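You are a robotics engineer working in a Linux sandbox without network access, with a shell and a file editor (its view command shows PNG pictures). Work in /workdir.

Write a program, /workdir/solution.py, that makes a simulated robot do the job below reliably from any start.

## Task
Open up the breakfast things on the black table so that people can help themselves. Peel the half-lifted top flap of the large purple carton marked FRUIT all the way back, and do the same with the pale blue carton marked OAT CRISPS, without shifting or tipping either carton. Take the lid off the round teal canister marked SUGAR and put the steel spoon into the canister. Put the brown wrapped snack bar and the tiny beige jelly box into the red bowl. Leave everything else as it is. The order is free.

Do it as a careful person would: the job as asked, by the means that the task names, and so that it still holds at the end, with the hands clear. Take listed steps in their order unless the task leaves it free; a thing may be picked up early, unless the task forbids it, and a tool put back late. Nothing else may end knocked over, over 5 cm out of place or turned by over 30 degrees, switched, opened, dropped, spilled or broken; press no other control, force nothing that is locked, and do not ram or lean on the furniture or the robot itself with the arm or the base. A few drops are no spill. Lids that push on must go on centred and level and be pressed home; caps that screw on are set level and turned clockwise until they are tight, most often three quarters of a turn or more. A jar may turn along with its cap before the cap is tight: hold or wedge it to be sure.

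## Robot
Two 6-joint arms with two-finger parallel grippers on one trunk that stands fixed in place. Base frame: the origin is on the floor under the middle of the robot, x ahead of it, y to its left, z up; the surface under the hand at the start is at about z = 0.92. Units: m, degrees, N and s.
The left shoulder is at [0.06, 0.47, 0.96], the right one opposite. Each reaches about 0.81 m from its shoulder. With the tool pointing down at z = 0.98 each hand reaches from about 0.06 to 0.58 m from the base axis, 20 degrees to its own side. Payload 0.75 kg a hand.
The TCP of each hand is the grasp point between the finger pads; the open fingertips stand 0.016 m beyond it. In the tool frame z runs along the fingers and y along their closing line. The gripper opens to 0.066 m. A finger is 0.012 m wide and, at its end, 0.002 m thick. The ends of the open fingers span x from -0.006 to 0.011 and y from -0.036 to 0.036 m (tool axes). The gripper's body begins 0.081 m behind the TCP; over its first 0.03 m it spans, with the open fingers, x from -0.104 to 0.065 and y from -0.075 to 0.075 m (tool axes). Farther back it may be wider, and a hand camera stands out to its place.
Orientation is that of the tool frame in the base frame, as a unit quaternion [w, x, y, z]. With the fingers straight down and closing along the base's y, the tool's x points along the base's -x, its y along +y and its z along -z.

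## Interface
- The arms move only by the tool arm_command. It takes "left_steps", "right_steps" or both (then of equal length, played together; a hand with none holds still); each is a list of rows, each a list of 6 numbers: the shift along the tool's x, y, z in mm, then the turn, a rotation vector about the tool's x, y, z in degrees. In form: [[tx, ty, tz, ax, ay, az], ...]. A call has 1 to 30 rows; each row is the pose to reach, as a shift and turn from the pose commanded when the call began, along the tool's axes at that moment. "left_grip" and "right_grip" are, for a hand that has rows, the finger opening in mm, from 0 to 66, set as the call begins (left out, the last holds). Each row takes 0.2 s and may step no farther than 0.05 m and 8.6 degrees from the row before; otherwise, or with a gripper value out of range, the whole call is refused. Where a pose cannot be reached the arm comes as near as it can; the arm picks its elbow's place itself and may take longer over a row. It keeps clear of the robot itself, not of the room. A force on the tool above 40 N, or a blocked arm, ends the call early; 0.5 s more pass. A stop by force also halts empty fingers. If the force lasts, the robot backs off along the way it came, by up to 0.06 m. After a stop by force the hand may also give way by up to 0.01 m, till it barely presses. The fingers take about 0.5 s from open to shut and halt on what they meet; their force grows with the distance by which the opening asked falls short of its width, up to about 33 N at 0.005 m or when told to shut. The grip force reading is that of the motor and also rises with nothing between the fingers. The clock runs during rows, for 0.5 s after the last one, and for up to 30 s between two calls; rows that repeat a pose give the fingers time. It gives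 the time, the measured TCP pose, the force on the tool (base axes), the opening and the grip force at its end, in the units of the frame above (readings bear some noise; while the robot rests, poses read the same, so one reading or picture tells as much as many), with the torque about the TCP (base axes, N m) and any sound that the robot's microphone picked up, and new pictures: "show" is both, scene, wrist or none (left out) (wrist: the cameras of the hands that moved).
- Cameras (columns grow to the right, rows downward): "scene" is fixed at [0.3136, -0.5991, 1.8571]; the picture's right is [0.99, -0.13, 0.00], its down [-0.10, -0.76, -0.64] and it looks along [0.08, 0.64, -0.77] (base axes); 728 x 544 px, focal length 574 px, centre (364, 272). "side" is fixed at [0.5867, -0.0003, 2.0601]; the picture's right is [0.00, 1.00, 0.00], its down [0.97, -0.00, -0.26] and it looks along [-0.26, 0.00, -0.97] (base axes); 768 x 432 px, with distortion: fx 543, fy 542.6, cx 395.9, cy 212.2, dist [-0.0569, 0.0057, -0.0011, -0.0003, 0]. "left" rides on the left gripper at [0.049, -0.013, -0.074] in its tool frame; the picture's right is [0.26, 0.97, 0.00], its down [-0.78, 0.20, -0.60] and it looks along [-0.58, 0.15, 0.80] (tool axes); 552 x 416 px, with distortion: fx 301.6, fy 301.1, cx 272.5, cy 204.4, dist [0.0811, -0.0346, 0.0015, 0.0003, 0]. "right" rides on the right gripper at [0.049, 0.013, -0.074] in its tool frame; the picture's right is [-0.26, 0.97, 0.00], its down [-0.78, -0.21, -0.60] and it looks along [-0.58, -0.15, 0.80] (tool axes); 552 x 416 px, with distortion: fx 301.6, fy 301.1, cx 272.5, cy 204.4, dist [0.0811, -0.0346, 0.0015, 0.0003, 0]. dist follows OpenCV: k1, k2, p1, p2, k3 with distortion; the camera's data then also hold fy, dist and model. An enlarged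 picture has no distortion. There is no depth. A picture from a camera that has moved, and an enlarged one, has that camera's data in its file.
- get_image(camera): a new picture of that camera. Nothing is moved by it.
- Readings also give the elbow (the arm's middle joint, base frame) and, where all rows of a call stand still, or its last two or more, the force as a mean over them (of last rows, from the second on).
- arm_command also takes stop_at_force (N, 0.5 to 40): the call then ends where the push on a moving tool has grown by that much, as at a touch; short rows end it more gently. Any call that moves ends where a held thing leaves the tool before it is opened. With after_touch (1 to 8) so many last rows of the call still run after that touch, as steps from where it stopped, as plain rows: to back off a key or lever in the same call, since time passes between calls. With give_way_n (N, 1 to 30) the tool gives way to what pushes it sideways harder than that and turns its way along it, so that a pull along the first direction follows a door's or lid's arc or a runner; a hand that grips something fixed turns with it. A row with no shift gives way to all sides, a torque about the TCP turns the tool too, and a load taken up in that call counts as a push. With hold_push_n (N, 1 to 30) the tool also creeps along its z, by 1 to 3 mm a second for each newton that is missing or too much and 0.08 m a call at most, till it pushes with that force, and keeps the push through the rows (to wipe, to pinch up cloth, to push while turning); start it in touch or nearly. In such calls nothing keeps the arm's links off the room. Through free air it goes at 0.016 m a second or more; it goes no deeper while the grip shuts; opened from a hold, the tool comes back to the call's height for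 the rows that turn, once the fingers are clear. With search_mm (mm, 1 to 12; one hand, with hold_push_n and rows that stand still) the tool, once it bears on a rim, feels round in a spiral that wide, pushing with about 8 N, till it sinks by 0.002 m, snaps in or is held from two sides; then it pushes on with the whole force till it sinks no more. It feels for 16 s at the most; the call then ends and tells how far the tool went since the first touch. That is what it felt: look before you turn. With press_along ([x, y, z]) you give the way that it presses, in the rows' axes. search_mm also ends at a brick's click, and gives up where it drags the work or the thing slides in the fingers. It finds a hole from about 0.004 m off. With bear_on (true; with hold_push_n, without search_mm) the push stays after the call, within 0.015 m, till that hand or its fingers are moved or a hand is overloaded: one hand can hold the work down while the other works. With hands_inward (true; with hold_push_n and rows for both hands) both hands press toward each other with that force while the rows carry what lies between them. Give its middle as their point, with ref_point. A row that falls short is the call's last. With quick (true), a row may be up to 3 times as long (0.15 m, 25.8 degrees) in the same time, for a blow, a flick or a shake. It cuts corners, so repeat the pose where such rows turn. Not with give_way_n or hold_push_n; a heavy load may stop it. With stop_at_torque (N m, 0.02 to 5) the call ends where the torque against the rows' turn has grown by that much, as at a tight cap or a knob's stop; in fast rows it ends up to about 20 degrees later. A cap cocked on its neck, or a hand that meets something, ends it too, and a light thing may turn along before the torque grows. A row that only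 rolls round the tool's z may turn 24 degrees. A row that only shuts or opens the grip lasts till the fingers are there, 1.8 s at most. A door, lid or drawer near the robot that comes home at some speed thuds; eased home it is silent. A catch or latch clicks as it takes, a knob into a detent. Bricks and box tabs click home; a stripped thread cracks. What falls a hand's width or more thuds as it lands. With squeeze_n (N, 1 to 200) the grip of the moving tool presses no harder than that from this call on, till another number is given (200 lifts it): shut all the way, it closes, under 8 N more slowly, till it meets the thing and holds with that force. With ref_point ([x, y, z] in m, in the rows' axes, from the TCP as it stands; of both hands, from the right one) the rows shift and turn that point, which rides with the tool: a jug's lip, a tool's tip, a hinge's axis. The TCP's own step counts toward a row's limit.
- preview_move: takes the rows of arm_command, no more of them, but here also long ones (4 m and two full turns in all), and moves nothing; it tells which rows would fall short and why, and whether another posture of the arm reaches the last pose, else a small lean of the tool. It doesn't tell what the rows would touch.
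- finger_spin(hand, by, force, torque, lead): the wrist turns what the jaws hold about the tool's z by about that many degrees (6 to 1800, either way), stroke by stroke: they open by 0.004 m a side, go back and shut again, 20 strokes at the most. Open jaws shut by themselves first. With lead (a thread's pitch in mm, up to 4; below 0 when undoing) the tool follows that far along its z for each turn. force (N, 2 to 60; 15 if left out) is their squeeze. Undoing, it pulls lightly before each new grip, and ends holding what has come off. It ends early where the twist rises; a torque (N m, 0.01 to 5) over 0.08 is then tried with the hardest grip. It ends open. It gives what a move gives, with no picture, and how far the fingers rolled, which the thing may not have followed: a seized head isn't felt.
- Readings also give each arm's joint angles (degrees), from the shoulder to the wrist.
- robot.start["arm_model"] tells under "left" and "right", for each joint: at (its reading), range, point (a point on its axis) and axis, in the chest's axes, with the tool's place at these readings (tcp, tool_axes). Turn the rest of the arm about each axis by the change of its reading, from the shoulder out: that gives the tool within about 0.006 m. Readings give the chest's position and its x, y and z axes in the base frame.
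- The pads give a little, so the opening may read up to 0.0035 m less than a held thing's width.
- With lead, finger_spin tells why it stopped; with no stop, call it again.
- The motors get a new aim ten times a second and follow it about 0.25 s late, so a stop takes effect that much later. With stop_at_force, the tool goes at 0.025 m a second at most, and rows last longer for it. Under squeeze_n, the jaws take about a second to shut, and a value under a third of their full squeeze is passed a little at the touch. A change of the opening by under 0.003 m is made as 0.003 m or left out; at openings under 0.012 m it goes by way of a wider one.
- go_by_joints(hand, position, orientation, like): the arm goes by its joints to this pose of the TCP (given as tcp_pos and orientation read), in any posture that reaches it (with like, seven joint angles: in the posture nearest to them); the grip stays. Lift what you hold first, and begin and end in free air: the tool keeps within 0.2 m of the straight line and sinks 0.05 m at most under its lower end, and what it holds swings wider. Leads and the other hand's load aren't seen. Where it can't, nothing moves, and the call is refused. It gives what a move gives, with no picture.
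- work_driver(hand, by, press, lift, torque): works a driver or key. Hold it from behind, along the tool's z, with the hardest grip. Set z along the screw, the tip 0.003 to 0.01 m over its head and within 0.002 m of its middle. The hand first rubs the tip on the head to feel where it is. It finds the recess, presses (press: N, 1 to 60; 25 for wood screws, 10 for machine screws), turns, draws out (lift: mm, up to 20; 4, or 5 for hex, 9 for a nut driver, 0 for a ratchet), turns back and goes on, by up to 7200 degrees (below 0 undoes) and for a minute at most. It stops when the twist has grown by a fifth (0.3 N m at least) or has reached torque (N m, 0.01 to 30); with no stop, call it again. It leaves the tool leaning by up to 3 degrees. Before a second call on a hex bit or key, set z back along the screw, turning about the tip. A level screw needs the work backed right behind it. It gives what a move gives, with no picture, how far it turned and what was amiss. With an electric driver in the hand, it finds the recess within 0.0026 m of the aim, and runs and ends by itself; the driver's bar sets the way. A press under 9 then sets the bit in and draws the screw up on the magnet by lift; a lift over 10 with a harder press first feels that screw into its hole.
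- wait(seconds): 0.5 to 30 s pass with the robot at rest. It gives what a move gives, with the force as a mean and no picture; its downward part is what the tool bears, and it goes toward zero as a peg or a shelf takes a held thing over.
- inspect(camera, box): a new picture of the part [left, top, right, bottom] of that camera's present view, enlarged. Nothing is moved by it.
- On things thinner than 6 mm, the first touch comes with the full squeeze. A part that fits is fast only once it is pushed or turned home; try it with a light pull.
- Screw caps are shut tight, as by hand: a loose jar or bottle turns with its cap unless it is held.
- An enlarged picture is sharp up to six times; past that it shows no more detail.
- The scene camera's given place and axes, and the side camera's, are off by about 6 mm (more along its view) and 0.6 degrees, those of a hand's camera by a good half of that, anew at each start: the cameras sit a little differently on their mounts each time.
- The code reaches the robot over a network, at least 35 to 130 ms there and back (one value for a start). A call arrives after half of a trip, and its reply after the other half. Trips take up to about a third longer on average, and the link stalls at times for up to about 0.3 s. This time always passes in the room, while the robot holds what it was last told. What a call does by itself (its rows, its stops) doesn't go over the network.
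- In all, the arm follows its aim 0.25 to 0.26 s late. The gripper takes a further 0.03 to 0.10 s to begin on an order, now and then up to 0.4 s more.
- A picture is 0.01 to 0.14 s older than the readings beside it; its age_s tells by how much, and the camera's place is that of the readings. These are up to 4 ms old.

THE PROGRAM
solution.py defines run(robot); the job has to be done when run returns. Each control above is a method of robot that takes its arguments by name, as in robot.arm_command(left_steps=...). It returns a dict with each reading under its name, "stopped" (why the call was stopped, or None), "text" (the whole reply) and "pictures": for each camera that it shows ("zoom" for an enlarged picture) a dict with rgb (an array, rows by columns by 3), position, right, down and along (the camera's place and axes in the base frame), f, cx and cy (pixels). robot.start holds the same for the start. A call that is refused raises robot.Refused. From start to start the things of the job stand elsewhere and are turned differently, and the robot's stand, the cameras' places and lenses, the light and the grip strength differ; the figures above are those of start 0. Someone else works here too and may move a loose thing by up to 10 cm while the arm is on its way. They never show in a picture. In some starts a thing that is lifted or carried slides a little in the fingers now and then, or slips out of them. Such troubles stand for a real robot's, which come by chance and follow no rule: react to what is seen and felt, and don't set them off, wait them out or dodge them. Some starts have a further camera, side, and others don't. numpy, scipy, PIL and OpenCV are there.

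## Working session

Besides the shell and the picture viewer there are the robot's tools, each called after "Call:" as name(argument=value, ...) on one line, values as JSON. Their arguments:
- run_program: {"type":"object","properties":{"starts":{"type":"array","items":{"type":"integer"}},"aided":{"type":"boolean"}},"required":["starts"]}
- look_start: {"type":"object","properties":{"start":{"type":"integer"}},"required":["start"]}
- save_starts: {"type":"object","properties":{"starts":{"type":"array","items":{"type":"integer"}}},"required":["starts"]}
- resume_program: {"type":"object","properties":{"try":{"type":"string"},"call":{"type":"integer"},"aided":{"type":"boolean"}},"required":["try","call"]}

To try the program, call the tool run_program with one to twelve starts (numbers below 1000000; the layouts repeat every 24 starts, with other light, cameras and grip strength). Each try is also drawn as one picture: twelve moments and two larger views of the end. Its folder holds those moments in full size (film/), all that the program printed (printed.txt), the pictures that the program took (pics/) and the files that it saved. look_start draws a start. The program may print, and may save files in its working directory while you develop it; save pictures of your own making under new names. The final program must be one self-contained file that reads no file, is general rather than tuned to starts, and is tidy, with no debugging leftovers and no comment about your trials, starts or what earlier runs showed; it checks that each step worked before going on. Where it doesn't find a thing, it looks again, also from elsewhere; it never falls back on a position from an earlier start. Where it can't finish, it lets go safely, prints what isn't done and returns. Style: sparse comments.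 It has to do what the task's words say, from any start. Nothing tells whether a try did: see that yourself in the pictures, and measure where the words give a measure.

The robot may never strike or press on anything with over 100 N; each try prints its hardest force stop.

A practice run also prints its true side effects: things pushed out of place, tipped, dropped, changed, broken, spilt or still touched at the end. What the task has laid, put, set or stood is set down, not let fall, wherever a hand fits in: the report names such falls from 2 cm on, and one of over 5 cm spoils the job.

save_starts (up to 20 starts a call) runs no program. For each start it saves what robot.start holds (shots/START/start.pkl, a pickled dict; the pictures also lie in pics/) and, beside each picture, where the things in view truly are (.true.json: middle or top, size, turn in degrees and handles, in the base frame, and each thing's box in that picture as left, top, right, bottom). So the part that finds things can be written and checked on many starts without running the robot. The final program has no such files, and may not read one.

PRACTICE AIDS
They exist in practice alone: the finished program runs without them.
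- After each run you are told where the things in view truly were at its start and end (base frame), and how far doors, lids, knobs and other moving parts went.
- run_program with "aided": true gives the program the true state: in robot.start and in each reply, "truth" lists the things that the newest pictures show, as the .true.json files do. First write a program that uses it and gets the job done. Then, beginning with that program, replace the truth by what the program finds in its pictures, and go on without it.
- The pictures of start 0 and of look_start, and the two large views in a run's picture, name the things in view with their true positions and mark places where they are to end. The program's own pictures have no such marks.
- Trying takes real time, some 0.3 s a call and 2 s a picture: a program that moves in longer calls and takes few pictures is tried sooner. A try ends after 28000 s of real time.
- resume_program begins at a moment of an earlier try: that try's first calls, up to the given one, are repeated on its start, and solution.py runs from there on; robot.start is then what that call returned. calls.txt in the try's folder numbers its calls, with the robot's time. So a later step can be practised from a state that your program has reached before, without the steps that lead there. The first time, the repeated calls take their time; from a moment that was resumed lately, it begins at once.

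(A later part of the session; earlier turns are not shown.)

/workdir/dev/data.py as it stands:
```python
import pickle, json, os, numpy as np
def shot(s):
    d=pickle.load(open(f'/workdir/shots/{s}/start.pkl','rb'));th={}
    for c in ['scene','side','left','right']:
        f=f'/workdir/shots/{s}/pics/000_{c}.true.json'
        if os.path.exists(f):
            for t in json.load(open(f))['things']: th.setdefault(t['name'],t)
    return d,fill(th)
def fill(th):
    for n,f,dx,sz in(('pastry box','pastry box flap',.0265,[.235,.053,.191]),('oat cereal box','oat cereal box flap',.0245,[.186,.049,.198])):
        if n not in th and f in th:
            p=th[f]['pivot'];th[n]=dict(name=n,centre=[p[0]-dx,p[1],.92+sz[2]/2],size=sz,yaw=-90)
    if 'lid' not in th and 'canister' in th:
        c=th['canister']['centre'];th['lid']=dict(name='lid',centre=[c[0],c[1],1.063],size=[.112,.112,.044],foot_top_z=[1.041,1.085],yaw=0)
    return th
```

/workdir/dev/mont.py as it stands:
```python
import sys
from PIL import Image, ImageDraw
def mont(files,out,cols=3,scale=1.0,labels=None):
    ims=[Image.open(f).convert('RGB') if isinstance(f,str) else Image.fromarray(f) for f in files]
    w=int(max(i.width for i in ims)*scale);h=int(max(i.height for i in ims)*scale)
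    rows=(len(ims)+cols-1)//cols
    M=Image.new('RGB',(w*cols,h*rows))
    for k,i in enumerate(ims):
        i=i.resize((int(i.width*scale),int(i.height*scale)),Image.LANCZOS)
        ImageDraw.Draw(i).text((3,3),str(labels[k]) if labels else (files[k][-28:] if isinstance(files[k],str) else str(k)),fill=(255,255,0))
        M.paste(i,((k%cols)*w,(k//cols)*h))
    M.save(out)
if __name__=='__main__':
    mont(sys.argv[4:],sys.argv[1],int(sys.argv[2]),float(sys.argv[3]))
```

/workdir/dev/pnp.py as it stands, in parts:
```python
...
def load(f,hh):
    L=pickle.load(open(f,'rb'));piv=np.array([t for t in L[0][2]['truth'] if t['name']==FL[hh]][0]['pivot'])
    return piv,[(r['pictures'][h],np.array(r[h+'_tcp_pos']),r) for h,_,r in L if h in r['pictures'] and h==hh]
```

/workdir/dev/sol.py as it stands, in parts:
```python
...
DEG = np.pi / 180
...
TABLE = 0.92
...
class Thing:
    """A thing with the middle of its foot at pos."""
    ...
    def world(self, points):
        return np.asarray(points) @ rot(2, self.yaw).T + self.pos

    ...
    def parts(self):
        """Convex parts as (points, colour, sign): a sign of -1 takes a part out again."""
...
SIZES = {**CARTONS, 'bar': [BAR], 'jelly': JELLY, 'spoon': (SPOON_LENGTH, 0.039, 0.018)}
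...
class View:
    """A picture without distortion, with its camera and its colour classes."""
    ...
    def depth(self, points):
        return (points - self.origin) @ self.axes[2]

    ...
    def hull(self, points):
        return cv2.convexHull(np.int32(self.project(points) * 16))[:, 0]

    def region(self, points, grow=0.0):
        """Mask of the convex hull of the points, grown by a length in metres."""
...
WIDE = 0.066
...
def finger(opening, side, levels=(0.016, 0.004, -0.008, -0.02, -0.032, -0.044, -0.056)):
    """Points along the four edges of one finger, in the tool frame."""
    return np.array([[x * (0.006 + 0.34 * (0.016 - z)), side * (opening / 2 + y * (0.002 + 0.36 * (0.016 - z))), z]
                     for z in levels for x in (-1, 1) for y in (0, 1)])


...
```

Call:
run_program(starts=[0,5,9,14,19,22], aided=true)

```text
start 0: the program ran to its end; ended at 92 s after 34 calls; force stops 0; side effects: pastry box flap was not taken as far as it goes; oat box flap was not taken as far as it goes; picture: runs/007_start0/film.png
truly, at the start (base frame, m): pastry box flap middle [0.552, 0.208, 1.13], turned to 39.6 degrees (shut 0.0, open 170.0); oat cereal box flap middle [0.552, -0.042, 1.135], turned to 39.8 degrees (shut 0.0, open 170.0); canister middle [0.386, 0.162, 0.987], turned 76.0 degrees; spoon middle [0.343, 0.324, 0.929], turned 164.0 degrees; snack bar middle [0.341, -0.225, 0.931], turned 60.0 degrees; bowl middle [0.364, -0.055, 0.946], turned 172.0 degrees; jelly box middle [0.565, -0.3, 0.945], turned -176.0 degrees; lid middle [0.386, 0.162, 1.063], turned 76.0 degrees; sponge middle [0.57, -0.495, 0.936]; pastry pack middle [0.539, 0.262, 0.994], turned -90.0 degrees; raisin box middle [0.347, -0.788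, 0.987], turned 0.0 degrees; pastry pack middle [0.561, 0.262, 0.994], turned -90.0 degrees; camera power brick middle [0.595, 0.385, 0.935], turned -90.0 degrees; pastry box middle [0.55, 0.208, 1.015], turned -90.0 degrees; shortbread box middle [0.583, -0.675, 0.957], turned -87.0 degrees; can of soup middle [0.478, -0.79, 0.975], turned -70.0 degrees
truly, at the end (base frame, m): pastry box flap middle [0.552, 0.208, 1.13], turned to 39.6 degrees (shut 0.0, open 170.0); oat cereal box flap middle [0.552, -0.042, 1.135], turned to 39.8 degrees (shut 0.0, open 170.0); canister middle [0.386, 0.162, 0.987], turned 76.0 degrees; spoon middle [0.343, 0.324, 0.929], turned 164.0 degrees; snack bar middle [0.341, -0.225, 0.931], turned 60.0 degrees; bowl middle [0.364, -0.055, 0.946], turned 172.0 degrees; jelly box middle [0.565, -0.3, 0.945], turned -176.0 degrees; lid middle [0.386, 0.162, 1.063], turned 76.0 degrees; sponge middle [0.57, -0.495, 0.936]; pastry pack middle [0.539, 0.262, 0.994], turned -90.0 degrees; raisin box middle [0.347, -0.788, 0.987], turned 0.0 degrees; pastry pack middle [0.561, 0.262, 0.994], turned -90.0 degrees; camera power brick middle [0.595, 0.385, 0.935], turned -90.0 degrees; pastry box middle [0.55, 0.208, 1.015], turned -90.0 degrees; shortbread box middle [0.583, -0.675, 0.957], turned -87.0 degrees; right table drawer middle [0.425, -0.58, 0.781], slid to 0.0 (shut 0.0, open 0.33)
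truly, parts that move: pastry box flap turns from 0 (shut) to 170 (open) degrees: 39.6 at the start, 39.6 to 39.6 on the way, 39.6 at the end; oat cereal box flap turns from 0 (shut) to 170 (open) degrees: 39.8 at the start, 39.8 to 39.8 on the way, 39.8 at the end; right table drawer slides from 0 (shut) to 330 (open) mm: 0 at the start, 0 to 0 on the way, 0 at the end; left table drawer slides from 0 (shut) to 330 (open) mm: 0 at the start, 0 to 0 on the way, 0 at the end
canister [-38.  -6.  83.  -6.  84.  16.] [0.1 2.6 3.1] [ 0.1 -0.5  0.2]
left spoon [-14.  12.  61.  -3. 119.  59.] [-1.  -3.2 -3. ] [ 0.1  0.5 -0.3]
left pastry box flap [-54.  -8.  83.  26.  74. -41.] [ 2.9 -2.4 -5.4] [ 1.1  0.6 -0.2]
left canister [ 22. -22. 109. -49.  83. 153.] [-0.8  0.7  0.6] [-0.2  0.1  0. ]
left pastry box flap [-14. -11.  78. -15.  81.  25.] [-6.1 -0.8 -0.1] [ 0.3 -0.3 -0.2]
left canister [-33. -38. 129. -18.  43.  24.] [ 3.8 -2.5 -0. ] [ 0.6  0.2 -0.1]
left spoon [ -4.  -3.  75.  -7. 102. 119.] [-2.4  1.6 -0.1] [-1.3 -0.2  0.1]
left pastry box flap [-15.   1.  67. -15.  84.  28.] [-1.3  3.4 -1.7] [0.9 0.2 0. ]
left canister [ -54.   -7.   80.    6.   71. -131.] [0.4 0.5 1.3] [-0.3 -0.1  0. ]
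left pastry box flap [-38.  14.  64.  14.  75. -18.] [-5.   2.   4.4] [-0.7 -0.3  0.1]
left canister [ -74.   22.   31.   21.  112. -114.] [ 1.8  0.6 -0.2] [ 0.3 -0.5 -0.5]
left spoon [-31.  -6.  92.  -1.  92. -18.] [-0.  -1.7 -4.2] [0.1 1.  0.5]
left pastry box flap [-46.  17.  39.  15. 103. -31.] [-4.8  3.4  5. ] [-0.4 -0.5 -0.2]
left canister [-43. -22. 109.  -3.  56.   4.] [ 3.3 -2.7 -4. ] [ 0.7 -0.   0.2]
left pastry box flap [-11. -13.  96. -25.  60.  37.] [-4.2  2.3  0.3] [-0.8 -0.  -0.2]
right bowl [ 52.   8.  52.   3. 108. -11.] [-1.4 -2.6 -1.2] [-0.8 -0.3 -0.2]
right snack bar [ 57.  -0.  87. -10.  79. 109.] [ 3.   7.4 -4.1] [-0.7  0.6  0.3]
right oat cereal box flap [ 57.  20.  67. -32.  57.  46.] [-5.4 -5.6  4.2] [ 0.8  0.  -0.1]
right jelly box [ 33.  11.  81. -17.  67.  40.] [ 6.6  5.7 -5.7] [-0.4  0.4  0.2]
right oat cereal box flap [ 56.  21.  37. -14.  94.  24.] [-6.4 -6.1  9. ] [ 0.4 -0.8 -0.3]
right bowl [ 53.  14.  53.   2. 102.  -9.] [ 5.9  7.2 -8.6] [-0.7  0.3  0.1]
right snack bar [ 57. -13. 112. -16.  62.  41.] [-2.6 -2.5  2.8] [ 0.1  0.  -0. ]
right oat cereal box flap [ 37.   7.  74.   9.  58. -13.] [-4.1 -3.7  3.2] [ 0.4 -0.3  0.2]
right jelly box [ 58. -11. 117. -50.  56.  81.] [ 3.6  3.3 -2.4] [-0.   0.3 -0.1]
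right oat cereal box flap [ 65.  27.  42. -29.  84.  61.] [-1.9 -3.3  5.4] [ 0.3 -0.5  0. ]
right bowl [53. 19. 64.  2. 85. -9.] [  2.2   5.  -10.6] [-0.8  0.7 -0.1]
right snack bar [ 41.  24.  51.   6. 118.  23.] [-3.7 -4.7  9.4] [ 1.  -1.1  0.1]
right oat cereal box flap [ 65.  30.  22. -24. 103.  37.] [-0.7 -1.1 -1.6] [-0.5  0.7 -0.1]
right jelly box [ 28.   8.  92. -15.  52.  29.] [ 4.3  4.5 -9.3] [ 0.   0.9 -0. ]
right oat cereal box flap [ 37.  11.  62.   7.  70. -13.] [-3.3 -4.8  4.6] [-0.1 -0.9 -0.4]

start 5: the program ran to its end; ended at 90 s after 36 calls; force stops 0; side effects: pastry box flap was not taken as far as it goes; oat box flap was not taken as far as it goes; picture: runs/007_start5/film.png
truly, at the start (base frame, m): pastry box flap middle [0.552, 0.049, 1.13], turned to 39.6 degrees (shut 0.0, open 170.0); oat cereal box flap middle [0.552, -0.201, 1.135], turned to 39.8 degrees (shut 0.0, open 170.0); canister middle [0.43, 0.032, 0.987], turned -65.0 degrees; spoon middle [0.413, 0.188, 0.929], turned -171.0 degrees; snack bar middle [0.366, -0.323, 0.931], turned -177.0 degrees; bowl middle [0.406, -0.2, 0.946], turned -180.0 degrees; jelly box middle [0.388, -0.404, 0.945], turned 47.0 degrees; raisin box middle [0.347, -0.688, 0.987], turned 0.0 degrees; can of soup middle [0.478, -0.69, 0.975], turned -70.0 degrees; sponge middle [0.57, -0.395, 0.936]; shortbread box middle [0.583, -0.575, 0.957], turned -87.0 degrees; camera power brick middle [0.595, 0.485, 0.935], turned -90.0 degrees; rice cake box middle [0.365, -0.816, 1.005], turned -96.0 degrees; oat cereal box middle [0.55, -0.201, 1.019], turned -90.0 degrees; right table drawer middle [0.425, -0.48, 0.781], slid to 0.0 (shut 0.0, open 0.33); camera mains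 cord middle [0.416, 0.574, 0.761]
truly, at the end (base frame, m): pastry box flap middle [0.552, 0.049, 1.13], turned to 39.6 degrees (shut 0.0, open 170.0); oat cereal box flap middle [0.552, -0.201, 1.135], turned to 39.8 degrees (shut 0.0, open 170.0); canister middle [0.43, 0.032, 0.987], turned -65.0 degrees; spoon middle [0.413, 0.188, 0.929], turned -171.0 degrees; snack bar middle [0.366, -0.323, 0.931], turned -177.0 degrees; bowl middle [0.406, -0.2, 0.946], turned -180.0 degrees; jelly box middle [0.388, -0.404, 0.945], turned 47.0 degrees; raisin box middle [0.347, -0.688, 0.987], turned 0.0 degrees; can of soup middle [0.478, -0.69, 0.975], turned -70.0 degrees; sponge middle [0.57, -0.395, 0.936]; shortbread box middle [0.583, -0.575, 0.957], turned -87.0 degrees; camera power brick middle [0.595, 0.485, 0.935], turned -90.0 degrees; rice cake box middle [0.365, -0.816, 1.005], turned -96.0 degrees; oat cereal box middle [0.55, -0.201, 1.019], turned -90.0 degrees; right table drawer middle [0.425, -0.48, 0.781], slid to 0.0 (shut 0.0, open 0.33); camera mains cord middle [0.416, 0.574, 0.761]
truly, parts that move: pastry box flap turns from 0 (shut) to 170 (open) degrees: 39.6 at the start, 39.6 to 39.6 on the way, 39.6 at the end; oat cereal box flap turns from 0 (shut) to 170 (open) degrees: 39.8 at the start, 39.8 to 39.8 on the way, 39.8 at the end; right table drawer slides from 0 (shut) to 330 (open) mm: 0 at the start, 0 to 0 on the way, 0 at the end; left table drawer slides from 0 (shut) to 330 (open) mm: 0 at the start, 0 to 0 on the way, 0 at the end
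left canister [-46.  18.  56.  -5.  86.  14.] [ 2.1  3.7 -2.1] [1.  0.5 0.3]
left spoon [-19. -21. 112. -22.  62.  42.] [ 1.2 -5.9 -0.9] [-0.3  0.  -0.7]
left pastry box flap [-47.  -5.  81.   6.  61.  -8.] [-3.2  5.  -2.9] [ 0.2 -0.3  0.2]
left canister [-42.  19.  47.  -9.  97.  26.] [-0.3 -2.2  2.5] [-0.2 -0.4  0.5]
left pastry box flap [-63.  12.  61.  25.  76. -40.] [ 2.8 -6.1 -9.4] [ 1.2  0.8 -0.5]
left canister [-48. -19. 107.  -6.  50.   9.] [-1.   0.2  4.7] [-0.6 -0.4  0.2]
left spoon [-53. -13.  93.   9.  79. -23.] [-0.5  4.7  0.3] [-0.8 -0.3  0. ]
left pastry box flap [-38.   1.  61.  -5.  83.   8.] [-3.3  1.  -1.8] [ 0.3 -0.2 -0. ]
left canister [-53.  -5. 109.   5.  27.  -7.] [ 3.9 -5.1 -3.4] [0.7 0.9 0.1]
left pastry box flap [-50.  12.  63.  11.  70. -19.] [-7.  4.  9.] [-0.8 -0.8 -0.3]
left canister [-53.  24.  29.   0. 112.  -2.] [5.2 2.1 0.3] [-0.  -0.3  0.6]
left spoon [-42. -16. 103.   1.  68.  -3.] [ 2.7 -3.5 -3. ] [ 0.3  0.7 -0.5]
left pastry box flap [-50.  13.  54.   9.  80. -15.] [-4.2  2.9  2.7] [-0.5 -0.2 -0.3]
left canister [-68.  20.  34.  12. 110. -30.] [-1.8  0.4  1.1] [-0.  -0.4  0. ]
left pastry box flap [-50.  17.  58.  13.  72.  -8.] [  5.3  -3.1 -13.3] [1.2 1.3 0.3]
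right bowl [  67.   -9.   85.  -36.   78. -143.] [-1.4  1.5 -5. ] [-0.8  0.2  0.4]
right snack bar [ -53.  -38.  136.   46.   92. -102.] [-2.8 -0.3  1.1] [ 0.1  0.3 -0.3]
right oat cereal box flap [36. 22. 48. -9. 88. 20.] [ 1.4  0.1 -1.2] [-0.5  0.4 -0.1]
right jelly box [ 47. -31. 102. -17.  94.  45.] [ 1.3  7.  -1.3] [ 0.  -0.4  0.2]
right oat cereal box flap [ 47.  22.  34. -16. 105.  34.] [-3.8 -3.2 -1.9] [-0.1  0.  -0.5]
right bowl [ 45.  15.  59.  -2. 103.  28.] [ 5.6  1.7 -6.4] [-0.9  0.7  0.3]
right snack bar [33. -1. 82. -0. 99. 26.] [-2.5 -1.1  1.9] [ 0.7 -0.1  0.1]
right oat cereal box flap [ 20.   9.  37.   9. 111. -16.] [-4.6 -2.2  3.1] [ 0.6 -0.6 -0.3]
right jelly box [ 25.  18.  42.  -2. 117. 113.] [-0.  -0.7 -0.2] [0.1 0.3 0.1]
right oat cereal box flap [ 42.  22.  55. -20.  79.  40.] [ 0.6 -1.5 -3.6] [-0.3  0.1 -0.6]
right bowl [ 58.  -2.  63.  -8. 107.  34.] [ 2.8  4.  -1.2] [-0.7  0.2  0.1]
right snack bar [-38. -39. 131.  41.  85. -87.] [ 0.6 -3.1 -0.5] [0.9 0.1 0.4]
right oat cereal box flap [40. 25. 35. -9. 92. 88.] [-0.5  0.5  0.9] [-0.1  0.2 -0.2]
right jelly box [ 22. -12.  89.   0.  88.  76.] [ 7.4  4.4 -5.6] [-0.1  0.1 -0.4]
right oat cereal box flap [ 45.  25.  26. -14. 110.  30.] [-7.7 -5.   3.9] [ 0.1 -0.6  0.1]

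start 9: the program ran to its end; ended at 102 s after 37 calls; force stops 0; side effects: pastry box flap was not taken as far as it goes; oat box flap was not taken as far as it goes; picture: runs/007_start9/film.png
truly, at the start (base frame, m): pastry box flap middle [0.552, 0.171, 1.13], turned to 39.6 degrees (shut 0.0, open 170.0); oat cereal box flap middle [0.552, -0.079, 1.135], turned to 39.8 degrees (shut 0.0, open 170.0); canister middle [0.364, 0.1, 0.987], turned -11.0 degrees; spoon middle [0.41, 0.3, 0.929], turned 143.0 degrees; snack bar middle [0.357, -0.251, 0.931], turned -155.0 degrees; bowl middle [0.409, -0.095, 0.946], turned -7.0 degrees; jelly box middle [0.469, -0.328, 0.945], turned 109.0 degrees; raisin box middle [0.347, -0.588, 0.987], turned 0.0 degrees; can of soup middle [0.478, -0.59, 0.975], turned -70.0 degrees; rice cake box middle [0.365, -0.716, 1.005], turned -96.0 degrees; shortbread box middle [0.583, -0.475, 0.957], turned -87.0 degrees; camera power brick middle [0.595, 0.585, 0.935], turned -90.0 degrees; sponge middle [0.57, -0.295, 0.936]; lid middle [0.364, 0.1, 1.063], turned -11.0 degrees; can of vegetables middle [0.52, -0.725, 0.961], turned -90.0 degrees; pastry pack middle [0.561, 0.225, 0.994], turned -90.0 degrees
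truly, at the end (base frame, m): pastry box flap middle [0.552, 0.171, 1.13], turned to 39.6 degrees (shut 0.0, open 170.0); oat cereal box flap middle [0.552, -0.079, 1.135], turned to 39.8 degrees (shut 0.0, open 170.0); canister middle [0.364, 0.1, 0.987], turned -11.0 degrees; spoon middle [0.41, 0.3, 0.929], turned 143.0 degrees; snack bar middle [0.357, -0.251, 0.931], turned -155.0 degrees; bowl middle [0.409, -0.095, 0.946], turned -7.0 degrees; jelly box middle [0.469, -0.328, 0.945], turned 109.0 degrees; raisin box middle [0.347, -0.588, 0.987], turned 0.0 degrees; can of soup middle [0.478, -0.59, 0.975], turned -70.0 degrees; rice cake box middle [0.365, -0.716, 1.005], turned -96.0 degrees; shortbread box middle [0.583, -0.475, 0.957], turned -87.0 degrees; sponge middle [0.57, -0.295, 0.936]; camera power brick middle [0.595, 0.585, 0.935], turned -90.0 degrees; can of vegetables middle [0.52, -0.725, 0.961], turned -90.0 degrees; lid middle [0.364, 0.1, 1.063], turned -11.0 degrees; pastry pack middle [0.561, 0.225, 0.994], turned -90.0 degrees
truly, parts that move: pastry box flap turns from 0 (shut) to 170 (open) degrees: 39.6 at the start, 39.6 to 39.6 on the way, 39.6 at the end; oat cereal box flap turns from 0 (shut) to 170 (open) degrees: 39.8 at the start, 39.8 to 39.8 on the way, 39.8 at the end; left table drawer slides from 0 (shut) to 330 (open) mm: 0 at the start, 0 to 0 on the way, 0 at the end; right table drawer slides from 0 (shut) to 330 (open) mm: 0 at the start, 0 to 0 on the way, 0 at the end
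left canister [-46.  -1.  78.  -5.  83.  15.] [-1.1  2.8 -1.7] [0.8 0.2 0.2]
left spoon [  3. -32. 119. -24.  71.  49.] [ 2.6 -4.3 -2.1] [-0.6  0.2 -0.2]
left pastry box flap [-40. -17.  91.   7.  64. -10.] [-4.6  3.1 -2.2] [ 0.4 -0.3  0.1]
left canister [-44.  17.  43.  -5. 113.  29.] [ 3.5 -1.7  4. ] [-0.  -0.5  0.4]
left pastry box flap [-56.  -5.  81.  25.  73. -40.] [ 2.  -4.8 -6.8] [ 0.8  1.  -0.4]
left canister [  7. -19. 107. -47.  76. 148.] [-1.1  0.7 -0.6] [-0.3  0.1 -0.3]
left spoon [-76. -19. 120.  41.  73. -87.] [-0.4 -0.1 -1.1] [ 0.   0.4 -0. ]
left pastry box flap [-56. -26. 103.  25.  62. -34.] [ -0.3  -2.8 -13.1] [ 1.9  0.7 -0.1]
left canister [-43. -31. 126. -17.  38.  23.] [ 2.  -1.9  7.2] [-0.8 -0.4 -0.3]
left pastry box flap [-41.  22.  30.   7. 107. -15.] [-2.3  3.   4.3] [-0.3 -0.2 -0.3]
left canister [-39.  -9.  99. -16.  61.  30.] [ 3.5 -2.5 -5.2] [0.7 0.6 0.2]
left spoon [-51. -24.  93.  11.  94. -32.] [-3.3  0.2 -3.6] [-0.1 -0.1  0.2]
left pastry box flap [-38.  23.  49.   9.  83. -19.] [-2.6  2.2  8.1] [-0.1  0.1  0.2]
left canister [-38.  -9.  96. -17.  66.  33.] [ 6.3 -1.5 -5.1] [0.2 0.3 0.2]
left pastry box flap [-44.  27.  28.   9. 101. -56.] [-5.2  3.7  6.2] [-0.5 -0.8 -0.4]
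right bowl [ 68.  12.  58. -13.  97.  46.] [-1.8 -1.4 -3.6] [-1.1 -0.1 -0.1]
right snack bar [ 43. -17. 118.  -9.  44. 148.] [0.8 0.2 0.4] [-0.1 -0.   0.2]
right oat cereal box flap [ 28.  13.  56.  15.  81. -25.] [0.2 0.  0.2] [-0.1 -0.   0.2]
right jelly box [ 15.   5.  90.   6.  71. -21.] [ 4.6  3.8 -7.7] [-0.2  1.3  0.3]
right oat cereal box flap [ 62.  19.  54. -29.  81.  47.] [-6.5 -4.   5.9] [-0.2 -1.2  0.1]
right bowl [ 46. -10. 113.  -8.  34. -68.] [ 2.2  3.7 -5.5] [-0.5  0.6 -0.1]
right snack bar [ 66. -42. 143. -40.  45.  56.] [0.3 0.3 3.3] [ 0.6 -0.8 -0.1]
right oat cereal box flap [ 46.  16.  69. -11.  51.  56.] [-3.3 -2.1 -1.4] [0.1 0.2 0.2]
right jelly box [  15.    5.   64.   -6.   92. -118.] [ 0.3 -1.1  1.1] [ 0.4 -0.1  0.2]
right oat cereal box flap [ 31. -19.  97.  13.  56. -17.] [-1.9 -2.   6. ] [-0.2 -0.9  0.2]
right bowl [ 31. -10. 118.  38.  36. -54.] [-0.1  0.2  8.4] [ 0.7 -1.2 -0.3]
right snack bar [ 30. -18.  93.   2.  91. -34.] [  1.7   2.9 -10.7] [-0.8  1.5  0.8]
right oat cereal box flap [ 63.  23.  33. -24. 100.  40.] [-2.7 -5.2 10. ] [ 0.1 -1.1 -0.2]
right jelly box [ 33. -10. 110. -17.  53.  34.] [ 1.2  3.8 -5.4] [-0.   0.9 -0.4]
right oat cereal box flap [ 34.   6.  68.   7.  69. -14.] [-4.1 -5.2  4.3] [ 0.3 -0.6 -0.1]

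start 14: the program ran to its end; ended at 76 s after 32 calls; force stops 0; side effects: pastry box flap was not taken as far as it goes; oat box flap was not taken as far as it goes; picture: runs/007_start14/film.png
truly, at the start (base frame, m): pastry box flap middle [0.602, 0.103, 1.13], turned to 39.6 degrees (shut 0.0, open 170.0); oat cereal box flap middle [0.602, -0.147, 1.135], turned to 39.8 degrees (shut 0.0, open 170.0); canister middle [0.425, 0.034, 0.987], turned -165.0 degrees; spoon middle [0.458, 0.192, 0.929], turned -40.0 degrees; snack bar middle [0.437, -0.284, 0.931], turned 100.0 degrees; bowl middle [0.44, -0.117, 0.946], turned -90.0 degrees; jelly box middle [0.505, -0.362, 0.945], turned 65.0 degrees; sponge middle [0.62, -0.545, 0.936]; raisin box middle [0.397, -0.838, 0.987], turned 0.0 degrees; camera power brick middle [0.645, 0.335, 0.935], turned -90.0 degrees; camera mains cord middle [0.466, 0.424, 0.761]; right table drawer middle [0.475, -0.63, 0.781], slid to 0.0 (shut 0.0, open 0.33)
truly, at the end (base frame, m): pastry box flap middle [0.602, 0.103, 1.13], turned to 39.6 degrees (shut 0.0, open 170.0); oat cereal box flap middle [0.602, -0.147, 1.135], turned to 39.8 degrees (shut 0.0, open 170.0); canister middle [0.425, 0.034, 0.987], turned -165.0 degrees; spoon middle [0.458, 0.192, 0.929], turned -40.0 degrees; snack bar middle [0.437, -0.284, 0.931], turned 100.0 degrees; bowl middle [0.44, -0.117, 0.946], turned -90.0 degrees; jelly box middle [0.505, -0.362, 0.945], turned 65.0 degrees; sponge middle [0.62, -0.545, 0.936]; raisin box middle [0.397, -0.838, 0.987], turned 0.0 degrees; camera power brick middle [0.645, 0.335, 0.935], turned -90.0 degrees; camera mains cord middle [0.466, 0.424, 0.761];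 right table drawer middle [0.475, -0.63, 0.781], slid to 0.0 (shut 0.0, open 0.33)
truly, parts that move: pastry box flap turns from 0 (shut) to 170 (open) degrees: 39.6 at the start, 39.6 to 39.6 on the way, 39.6 at the end; oat cereal box flap turns from 0 (shut) to 170 (open) degrees: 39.8 at the start, 39.8 to 39.8 on the way, 39.8 at the end; right table drawer slides from 0 (shut) to 330 (open) mm: 0 at the start, 0 to 0 on the way, 0 at the end; left table drawer slides from 0 (shut) to 330 (open) mm: 0 at the start, 0 to 0 on the way, 0 at the end
left canister [-47.  17.  58.  -5.  86.  14.] [-0.9  2.6 -1.9] [ 1.2 -0.2  0.2]
left spoon [-18. -14. 108. -21.  59.  40.] [ 2.7 -5.9 -5. ] [-0.2  1.2 -0.5]
left pastry box flap [-40.  -3.  80.   5.  61.  -8.] [-4.1  6.9  2.1] [-0.6 -1.1  0.3]
left canister [-42.  18.  48.  -9.  97.  26.] [ 1.1 -1.6  2.8] [ 0.3 -0.4  0.7]
left pastry box flap [-56.  13.  60.  25.  76. -40.] [  3.9  -6.8 -12.4] [ 1.1  1.3 -0.6]
left canister [-48. -20. 107.  -6.  50.   9.] [-1.7  0.2  4.4] [-0.5 -0.6 -0. ]
left spoon [-47.  -7.  89.   8.  78. -22.] [-4.6  2.8  2.1] [-1.1 -0.6 -0.6]
left pastry box flap [-47.  44.  23.  22.  87. -37.] [ 4.5  0.1 -1.3] [ 0.6  0.4 -0. ]
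left canister [-46. -18.  90.  -6.  73.  10.] [ 1.2 -2.3 -4.4] [0.2 0.2 0.7]
left pastry box flap [-15.  -2.  83. -26.  62.  52.] [-6.3  1.6  2.6] [-0.3 -0.  -0.3]
left canister [-53.  -1.  97.   3.  43.  -5.] [5.8 2.6 8.2] [-0.4 -1.   0.2]
left spoon [  2. -20. 126. -49.  55.  80.] [ 1.7 -4.  -8.1] [ 0.1  1.  -0.4]
left pastry box flap [-39.  17.  72.  10.  46. -13.] [-3.3  6.8  1.8] [0.3 0.1 0.2]
left canister [-39. -11.  97. -16.  58.  26.] [ 6.  -6.3 -5.6] [ 0.3 -0.1  0.5]
left pastry box flap [-24.  11.  45. -12.  94.  19.] [-8.4  2.4  3.6] [-0.7 -0.3 -0.6]
right bowl [ 38.  -4.  99.   8.  54. -16.] [-0.  -1.   4.3] [-0.4 -0.4 -0.2]
right snack bar [ -2. -23.  90.  12.  92. -77.] [ 1.4 -1.4 -8.6] [ 0.2  1.5 -0.1]
right oat cereal box flap [ 13.   7.  80.  33.  59. -48.] [-4.  0.  5.] [-0.5 -0.7  0.2]
right jelly box [  6. -11. 105.  11.  58. -18.] [ 6.6  5.8 -2.7] [0.6 0.5 0.4]
right oat cereal box flap [ 41.   2.  76. -12.  63.  18.] [-5.3 -4.9  1. ] [-0.3 -0.7 -0.6]
right bowl [ 10. -20. 102.  29.  77. -54.] [ 7.4  3.1 -0.1] [-0.1 -0.2  0. ]
right snack bar [ 33.  14.  58.  -0. 108.  26.] [-5.3 -0.3  1.1] [ 0.2 -0.4  0.1]
right oat cereal box flap [  1.  -1.  87.  43.  66. -62.] [ 4.8 -0.1 -6.4] [-0.   1.6  0.1]
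right jelly box [ 33. -26. 105. -14.  72.  26.] [-1.6  1.4  2.1] [ 0.1 -1.4 -0.1]
right oat cereal box flap [  1.  -2.  77.  34.  77. -52.] [-4.7 -1.7 -0.1] [-0.  -0.  -0.4]
right bowl [ 49.  -3. 100.  -8.  51.  14.] [ 1.7 -0.1  4.8] [ 0.  -0.1  0.2]
right snack bar [-24. -38. 137.  49.  66. -80.] [ 2.3  0.1 -3.4] [-0.3  0.1  0. ]
right oat cereal box flap [ 35.  13.  79. -10.  41.  14.] [-4.5 -2.3 -3.3] [-0.2  0.9  0.2]
right jelly box [ 30. -16. 109. -17.  57.  33.] [ 3.3  1.5 -2.7] [ 0.5 -0.5 -0. ]
right oat cereal box flap [ 57.  12.  71. -36.  69.  55.] [-2.  -0.3 -0.2] [-0.4 -0.2 -0. ]

start 19: the program ran to its end; ended at 102 s after 36 calls; force stops 0; side effects: pastry box flap was not taken as far as it goes; oat box flap was not taken as far as it goes; picture: runs/007_start19/film.png
truly, at the start (base frame, m): pastry box flap middle [0.552, 0.14, 1.13], turned to 39.6 degrees (shut 0.0, open 170.0); oat cereal box flap middle [0.552, -0.11, 1.135], turned to 39.8 degrees (shut 0.0, open 170.0); canister middle [0.367, 0.075, 0.987], turned 75.0 degrees; spoon middle [0.446, 0.327, 0.929], turned 162.0 degrees; snack bar middle [0.425, -0.322, 0.931], turned -159.0 degrees; bowl middle [0.39, -0.08, 0.946], turned -90.0 degrees; jelly box middle [0.46, -0.2, 0.945], turned -119.0 degrees; raisin box middle [0.347, -0.588, 0.987], turned 0.0 degrees; can of soup middle [0.478, -0.59, 0.975], turned -70.0 degrees; rice cake box middle [0.365, -0.716, 1.005], turned -96.0 degrees; shortbread box middle [0.583, -0.475, 0.957], turned -87.0 degrees; camera power brick middle [0.595, 0.585, 0.935], turned -90.0 degrees; can of vegetables middle [0.52, -0.725, 0.961], turned -90.0 degrees; sponge middle [0.57, -0.295, 0.936]; pastry pack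 middle [0.539, 0.194, 0.994], turned -90.0 degrees; right table drawer middle [0.425, -0.38, 0.781], slid to 0.0 (shut 0.0, open 0.33)
truly, at the end (base frame, m): pastry box flap middle [0.552, 0.14, 1.13], turned to 39.6 degrees (shut 0.0, open 170.0); oat cereal box flap middle [0.552, -0.11, 1.135], turned to 39.8 degrees (shut 0.0, open 170.0); canister middle [0.367, 0.075, 0.987], turned 75.0 degrees; spoon middle [0.446, 0.327, 0.929], turned 162.0 degrees; snack bar middle [0.425, -0.322, 0.931], turned -159.0 degrees; bowl middle [0.39, -0.08, 0.946], turned -90.0 degrees; jelly box middle [0.46, -0.2, 0.945], turned -119.0 degrees; raisin box middle [0.347, -0.588, 0.987], turned 0.0 degrees; can of soup middle [0.478, -0.59, 0.975], turned -70.0 degrees; rice cake box middle [0.365, -0.716, 1.005], turned -96.0 degrees; shortbread box middle [0.583, -0.475, 0.957], turned -87.0 degrees; camera power brick middle [0.595, 0.585, 0.935], turned -90.0 degrees; sponge middle [0.57, -0.295, 0.936]; can of vegetables middle [0.52, -0.725, 0.961], turned -90.0 degrees; pastry pack middle [0.539, 0.194, 0.994], turned -90.0 degrees; right table drawer middle [0.425, -0.38, 0.781], slid to 0.0 (shut 0.0, open 0.33)
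truly, parts that move: pastry box flap turns from 0 (shut) to 170 (open) degrees: 39.6 at the start, 39.6 to 39.6 on the way, 39.6 at the end; oat cereal box flap turns from 0 (shut) to 170 (open) degrees: 39.8 at the start, 39.8 to 39.8 on the way, 39.8 at the end; right table drawer slides from 0 (shut) to 330 (open) mm: 0 at the start, 0 to 0 on the way, 0 at the end; left table drawer slides from 0 (shut) to 330 (open) mm: 0 at the start, 0 to 0 on the way, 0 at the end
left canister [-48.   3.  74.  -5.  83.  15.] [-2.7  1.4 -1.7] [ 1.  -0.2  0.5]
left spoon [  4. -28. 117. -23.  67.  46.] [ 3.8 -2.2 -2.1] [-1.   0.6 -0.8]
left pastry box flap [-42. -14.  89.   7.  63. -10.] [-1.6 -1.6 -3.3] [ 0.5 -0.2  0.4]
left canister [-46.  22.  35.  -5. 115.  29.] [1.7 1.8 2.3] [-0.1 -0.5  0.2]
left pastry box flap [-57.  -2.  78.  25.  72. -39.] [ 2.4 -5.1 -6.6] [ 1.2  0.8 -0.2]
left canister [  0. -16. 105. -47.  72. 145.] [ 0.2  0.5 -0. ] [-0.1  0.3 -0.2]
left spoon [ 20. -43. 119. -28.  82.  51.] [-2.  -0.5  2.5] [-0.4 -1.2 -0.2]
left pastry box flap [-58.  13.  67.  31.  75. -52.] [-2.7  3.7 -6.6] [1.  0.7 0.6]
left canister [-20. -32. 116. -34.  66.  52.] [ 7.  -4.9 -1.9] [-0.5  0.1 -0.5]
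left pastry box flap [-54.  -5.  83.  22.  67. -34.] [-6.   3.3  1.5] [-0.3 -0.5  0.2]
left canister [-55.  13.  45.   0. 110.  -0.] [3.8 0.1 2.4] [ 0.2 -0.3  0.6]
left spoon [-18. -10. 103.  -4.  66.  11.] [ 4.7 -2.7 -7.8] [-0.   1.6 -0.5]
left pastry box flap [-27.   9.  56. -10.  86.  18.] [-11.4  -0.2   8.2] [ 0.1 -0.8  0.3]
left canister [-64.  -6.  76.  12.  88.  12.] [ 5.  -2.  -1.7] [ 0.5 -0.1 -0.5]
left pastry box flap [-51.  12.  38.   9. 101. -49.] [-5.3  5.4  0.1] [-0.4 -0.4 -0.3]
right bowl [54. 11. 87. -6. 57. 14.] [3.8 0.5 1.1] [-0.4 -0.5 -0.3]
right snack bar [-36. -26. 107.  33.  95. -83.] [ 1.2 -2.7 -3. ] [ 0.4  0.7 -0.1]
right oat cereal box flap [ 61.  15.  59. -29.  81.  49.] [-7.8  0.7 -6. ] [-1.   0.1  0.3]
right jelly box [ 32. -16. 117.  -7.  35. -69.] [ 3.6  4.  -1.5] [ 0.3  0.2 -0.2]
right oat cereal box flap [ 57.  -4.  83. -24.  64.  36.] [-2.  -2.1  1.5] [-0.2 -0.6  0.3]
right bowl [ 45.  -8. 121.  23.  22. -29.] [ 1.4  4.8 -2.3] [-0.1  0.5  0.1]
right snack bar [-37. -13.  91.  45.  90. 153.] [-0.1 -2.  -0. ] [ 0.2 -0.4 -0. ]
right oat cereal box flap [ 28. -22.  99.  13.  57. -17.] [-0.5  2.6 -0.7] [-0.6 -0.3  0.1]
right jelly box [ 16. -16. 123.  38.  39. -56.] [-1.2  2.   7.7] [ 0.4 -1.3  0.7]
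right oat cereal box flap [ 14.  -4.  88.  33.  63. -48.] [ 1.  -3.3 -9.2] [-0.3  0.8 -0.3]
right bowl [ 67.  -2.  82. -12.  79.  31.] [ 1.1 -0.8 -0.6] [-0.1 -0.2  0. ]
right snack bar [ 16. -32. 138.  16.  31. -21.] [-1.1  6.5 -0.6] [ 0.1  0.5 -0. ]
right oat cereal box flap [ 63.  18.  40. -25.  99.  42.] [-3.2 -5.3  1.5] [-0.4 -0.4  0.2]
right jelly box [ 45.  -1. 102. -16.  52.  32.] [ 2.5  8.9 -3.4] [-0.4  0.6 -0.2]
right oat cereal box flap [ 32.   3.  72.   8.  69. -14.] [ -2.4 -10.5   3.2] [ 0.8 -0.5 -0.2]

start 22: the program ran to its end; ended at 111 s after 39 calls; force stops 0; side effects: pastry box flap was not taken as far as it goes; oat box flap was not taken as far as it goes; picture: runs/007_start22/film.png
truly, at the start (base frame, m): pastry box flap middle [0.552, 0.184, 1.13], turned to 39.6 degrees (shut 0.0, open 170.0); oat cereal box flap middle [0.552, -0.066, 1.135], turned to 39.8 degrees (shut 0.0, open 170.0); canister middle [0.442, 0.108, 0.987], turned -6.0 degrees; spoon middle [0.41, 0.274, 0.929], turned 46.0 degrees; snack bar middle [0.402, -0.305, 0.931], turned 38.0 degrees; bowl middle [0.426, -0.059, 0.946], turned -80.0 degrees; jelly box middle [0.5, -0.227, 0.945], turned -80.0 degrees; sponge middle [0.57, -0.495, 0.936]; raisin box middle [0.347, -0.788, 0.987], turned 0.0 degrees; pastry pack middle [0.539, 0.238, 0.994], turned -90.0 degrees; camera power brick middle [0.595, 0.385, 0.935], turned -90.0 degrees; pastry pack middle [0.561, 0.238, 0.994], turned -90.0 degrees; lid middle [0.442, 0.108, 1.063], turned -6.0 degrees; shortbread box middle [0.583, -0.675, 0.957], turned -87.0 degrees; can of soup middle [0.478, -0.79, 0.975], turned -70.0 degrees; pastry box middle [0.55, 0.184, 1.015], turned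 -90.0 degrees
truly, at the end (base frame, m): pastry box flap middle [0.552, 0.184, 1.13], turned to 39.6 degrees (shut 0.0, open 170.0); oat cereal box flap middle [0.552, -0.066, 1.135], turned to 39.8 degrees (shut 0.0, open 170.0); canister middle [0.442, 0.108, 0.987], turned -6.0 degrees; spoon middle [0.41, 0.274, 0.929], turned 46.0 degrees; snack bar middle [0.402, -0.305, 0.931], turned 38.0 degrees; bowl middle [0.426, -0.059, 0.946], turned -80.0 degrees; jelly box middle [0.5, -0.227, 0.945], turned -80.0 degrees; sponge middle [0.57, -0.495, 0.936]; raisin box middle [0.347, -0.788, 0.987], turned 0.0 degrees; pastry pack middle [0.539, 0.238, 0.994], turned -90.0 degrees; camera power brick middle [0.595, 0.385, 0.935], turned -90.0 degrees; pastry pack middle [0.561, 0.238, 0.994], turned -90.0 degrees; shortbread box middle [0.583, -0.675, 0.957], turned -87.0 degrees; lid middle [0.442, 0.108, 1.063], turned -6.0 degrees; can of soup middle [0.478, -0.79, 0.975], turned -70.0 degrees; right table drawer middle [0.425, -0.58, 0.781], slid to 0.0 (shut 0.0, open 0.33)
truly, parts that move: pastry box flap turns from 0 (shut) to 170 (open) degrees: 39.6 at the start, 39.6 to 39.6 on the way, 39.6 at the end; oat cereal box flap turns from 0 (shut) to 170 (open) degrees: 39.8 at the start, 39.8 to 39.8 on the way, 39.8 at the end; left table drawer slides from 0 (shut) to 330 (open) mm: 0 at the start, 0 to 0 on the way, 0 at the end; right table drawer slides from 0 (shut) to 330 (open) mm: 0 at the start, 0 to 0 on the way, 0 at the end
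left canister [-40.   8.  68.  -5.  84.  15.] [-1.9  2.3 -1.6] [0.7 0.1 0.2]
left spoon [ -3. -30. 118. -24.  69.  47.] [ 3.4 -2.1 -1.1] [-0.4  0.5 -0.1]
left pastry box flap [-39. -19.  92.   7.  65. -10.] [-3.3  2.9 -1.7] [ 0.4 -0.3 -0. ]
left canister [-38.  31.  22.  -5. 120.  28.] [ 0.9 -3.9  4.5] [-0.2 -0.4  0.3]
left pastry box flap [-55.  -6.  82.  26.  73. -40.] [ 1.6 -2.5 -7.5] [ 0.8  0.8 -0.6]
left canister [  4. -13. 103. -45.  68. 142.] [ 0.2 -0.9  0.4] [-0.2 -0.2  0.1]
left spoon [-76. -17. 119.  41.  71. -85.] [-1.6  0.1  0.1] [ 0.2 -0.  -0.2]
left pastry box flap [-56. -28. 103.  26.  63. -34.] [-0.2  1.4 -4.4] [0.5 0.4 0.4]
left canister [-37. -21. 120. -17.  33.  22.] [-0.3  0.5 10.3] [-1.1 -0.8 -0.4]
left pastry box flap [-40.  20.  33.   7. 106. -15.] [ 1.1 -0.3 -3.5] [ 0.1  0.5 -0.1]
left canister [-34.  -1.  91. -15.  60.  28.] [ 3.2 -2.8 -8.6] [1.3 0.9 0.2]
left spoon [-40.  12.  67.   2.  98. -66.] [-3.1  3.7  7.2] [-1.5 -1.1 -0.1]
left pastry box flap [-37.  22.  51.   9.  82. -19.] [-1.3 -1.  -1.3] [0.3 0.5 0.1]
left canister [-33.  12.  58. -10.  94.  33.] [ 7.3 -2.9 -8.3] [0.9 0.3 0.4]
left pastry box flap [-47.   9.  60.  16.  85. -31.] [-2.8 -0.6 -0.4] [ 0.3  0.2 -0.4]
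right bowl [ 46.  17.  63.   4.  84. -13.] [-0.9 -3.1 -1.8] [-1.2 -0.  -0.6]
right snack bar [-14. -27. 122.  35.  71. -73.] [ 4.1  3.4 -4.4] [1.1 0.6 0.9]
right oat cereal box flap [42.  5. 86. -2. 40.  3.] [-1.6 -2.9 -1.2] [-0.8 -0.4 -0.1]
right jelly box [ 19.  -8.  78.   8.  91. -22.] [ 4.5  5.8 -7.8] [ 0.2  0.8 -0.5]
right oat cereal box flap [46.  2. 77. -0. 54. 58.] [-6.9 -5.3  7.5] [-0.3 -0.9  0.6]
right bowl [ 70.   0.  97. -29.  56.  51.] [3.1 4.5 7. ] [ 1.1 -0.5 -0.5]
right snack bar [-21. -13. 114.  50.  69. 147.] [-1.4 -2.7  0.7] [ 0.5 -0.4 -0.2]
right oat cereal box flap [ 58.   1.  78. -23.  63.  35.] [-1.9 -1.4 -2.8] [-0.7 -0.   0.3]
right jelly box [ 24. -10. 123.  22.  22. -28.] [ 6.   6.2 -4.6] [0.  0.7 0.4]
right oat cereal box flap [ 47.   9.  82. -16.  42.  21.] [-4.1 -3.9  7.4] [ 0.1 -1.3 -0.1]
right bowl [ 47.  24.  67.  -1.  69. -57.] [-1.5  0.5 -0.3] [-0.1  0.1 -0.3]
right snack bar [-37. -14.  92.  45.  92. 150.] [-1.9 -0.7  2. ] [-0.  -0.2 -0.1]
right oat cereal box flap [ 33. -18.  96.  12.  55. -16.] [-1.3  2.6 -3.3] [-1.1 -0.3  0.2]
right jelly box [ 13. -12. 120.  38.  37. -55.] [-0.7  2.6  9.3] [ 0.6 -1.   0.7]
right oat cereal box flap [ 19.   0.  83.  31.  61. -46.] [-0.1 -4.  -7. ] [-0.1  0.3 -0.8]
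```

```bash
cd /workdir
cat > dev/wv.py <<'EOF'
import sys,pickle; sys.path.insert(0,'dev')
from sol import *
from data import *
from mont import mont
np.set_printoptions(precision=2,suppress=True,linewidth=160)
TN={'fruit':'pastry box','oat':'oat cereal box','canister':'canister','bowl':'bowl','bar':'snack bar','jelly':'jelly box','spoon':'spoon'}
def true_things(th):
    out={}
    for n,tn in TN.items():
        if tn not in th: continue
        T=th[tn];yaw=T['yaw']*DEG if n in('bar','jelly','spoon') else 0
        out[n]=Thing(n,np.array([*T['centre'][:2],TABLE]),yaw,SIZES.get(n,()))
    return out
def log(s,run='007'):
    L=pickle.load(open(f'/workdir/runs/{run}_start{s}/log.pkl','rb'));th=shot(s%24)[1]
    return L[0][1],L[1:],true_things(th)
def rpose(r,h):
    w,*v=r[h+'_orientation'];return np.array(r[h+'_tcp_pos']),Rotation.from_quat([*v,w]).as_matrix()
def show(v,things):
    im=np.uint8(v.rgb).copy();im[v.hidden]=im[v.hidden]//2+np.uint8([0,0,60])
    for t in things:
        for p,_,_ in t.parts():
            if v.depth(t.world(p)).min()>.02: cv2.polylines(im,[v.hull(t.world(p))],True,(0,255,0),1,shift=4)
    return im
if __name__=='__main__':
    st,L,T=log(14);ims=[]
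    for h,r,n in L[:6]+L[15:21]:
        v=View(r['pictures'][h]);p,R=rpose(r,h)
        for s in(-1,1): v.hidden|=v.region(finger(WIDE,s)@R.T+p)
        ims.append(show(v,T.values()))
    mont(ims,'view/m.png',4,.7)
EOF
python3 dev/wv.py
```

```text
(no output)
```

View /workdir/view/m.png

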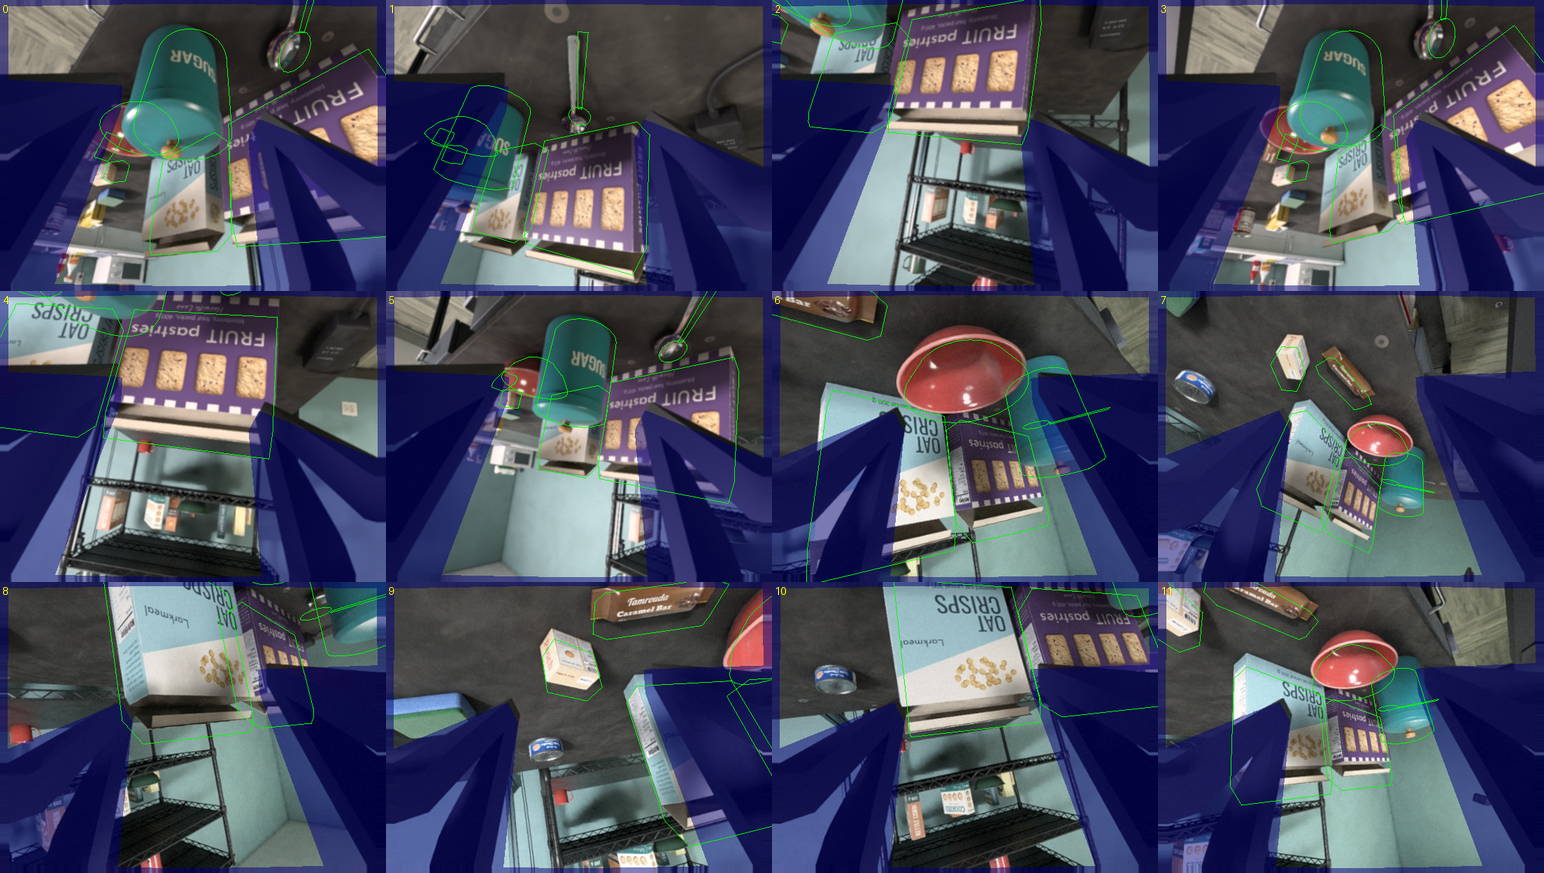

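```bash
cd /workdir && cat > dev/fing.py <<'EOF'
from wv import *
def static(L,h):
    G=[];M=[]
    for hh,r,n in L:
        if hh!=h: continue
        v=View(r['pictures'][h]);g=cv2.GaussianBlur(np.sqrt(v.rgb),(0,0),.8)
        G.append(np.sqrt((cv2.Sobel(g,-1,1,0)**2+cv2.Sobel(g,-1,0,1)**2).sum(2)));M.append(v.rgb)
    return np.percentile(G,40,axis=0),np.mean(M,0),v,rpose(r,h)
if __name__=='__main__':
    ims=[]
    for s,h in((14,'left'),(5,'right')):
        st,L,T=log(s);g,m,v,(p,R)=static(L,h)
        ims+=[np.uint8(np.clip(m*1.8,0,255))]
    mont(ims,'view/m.png',2,1.5)
EOF
cd dev && python3 - <<'EOF'
import os; os.chdir('/workdir')
import sys; sys.path.insert(0,'dev')
exec(open('dev/fing.py').read())
EOF
```

```text
(no output)
```

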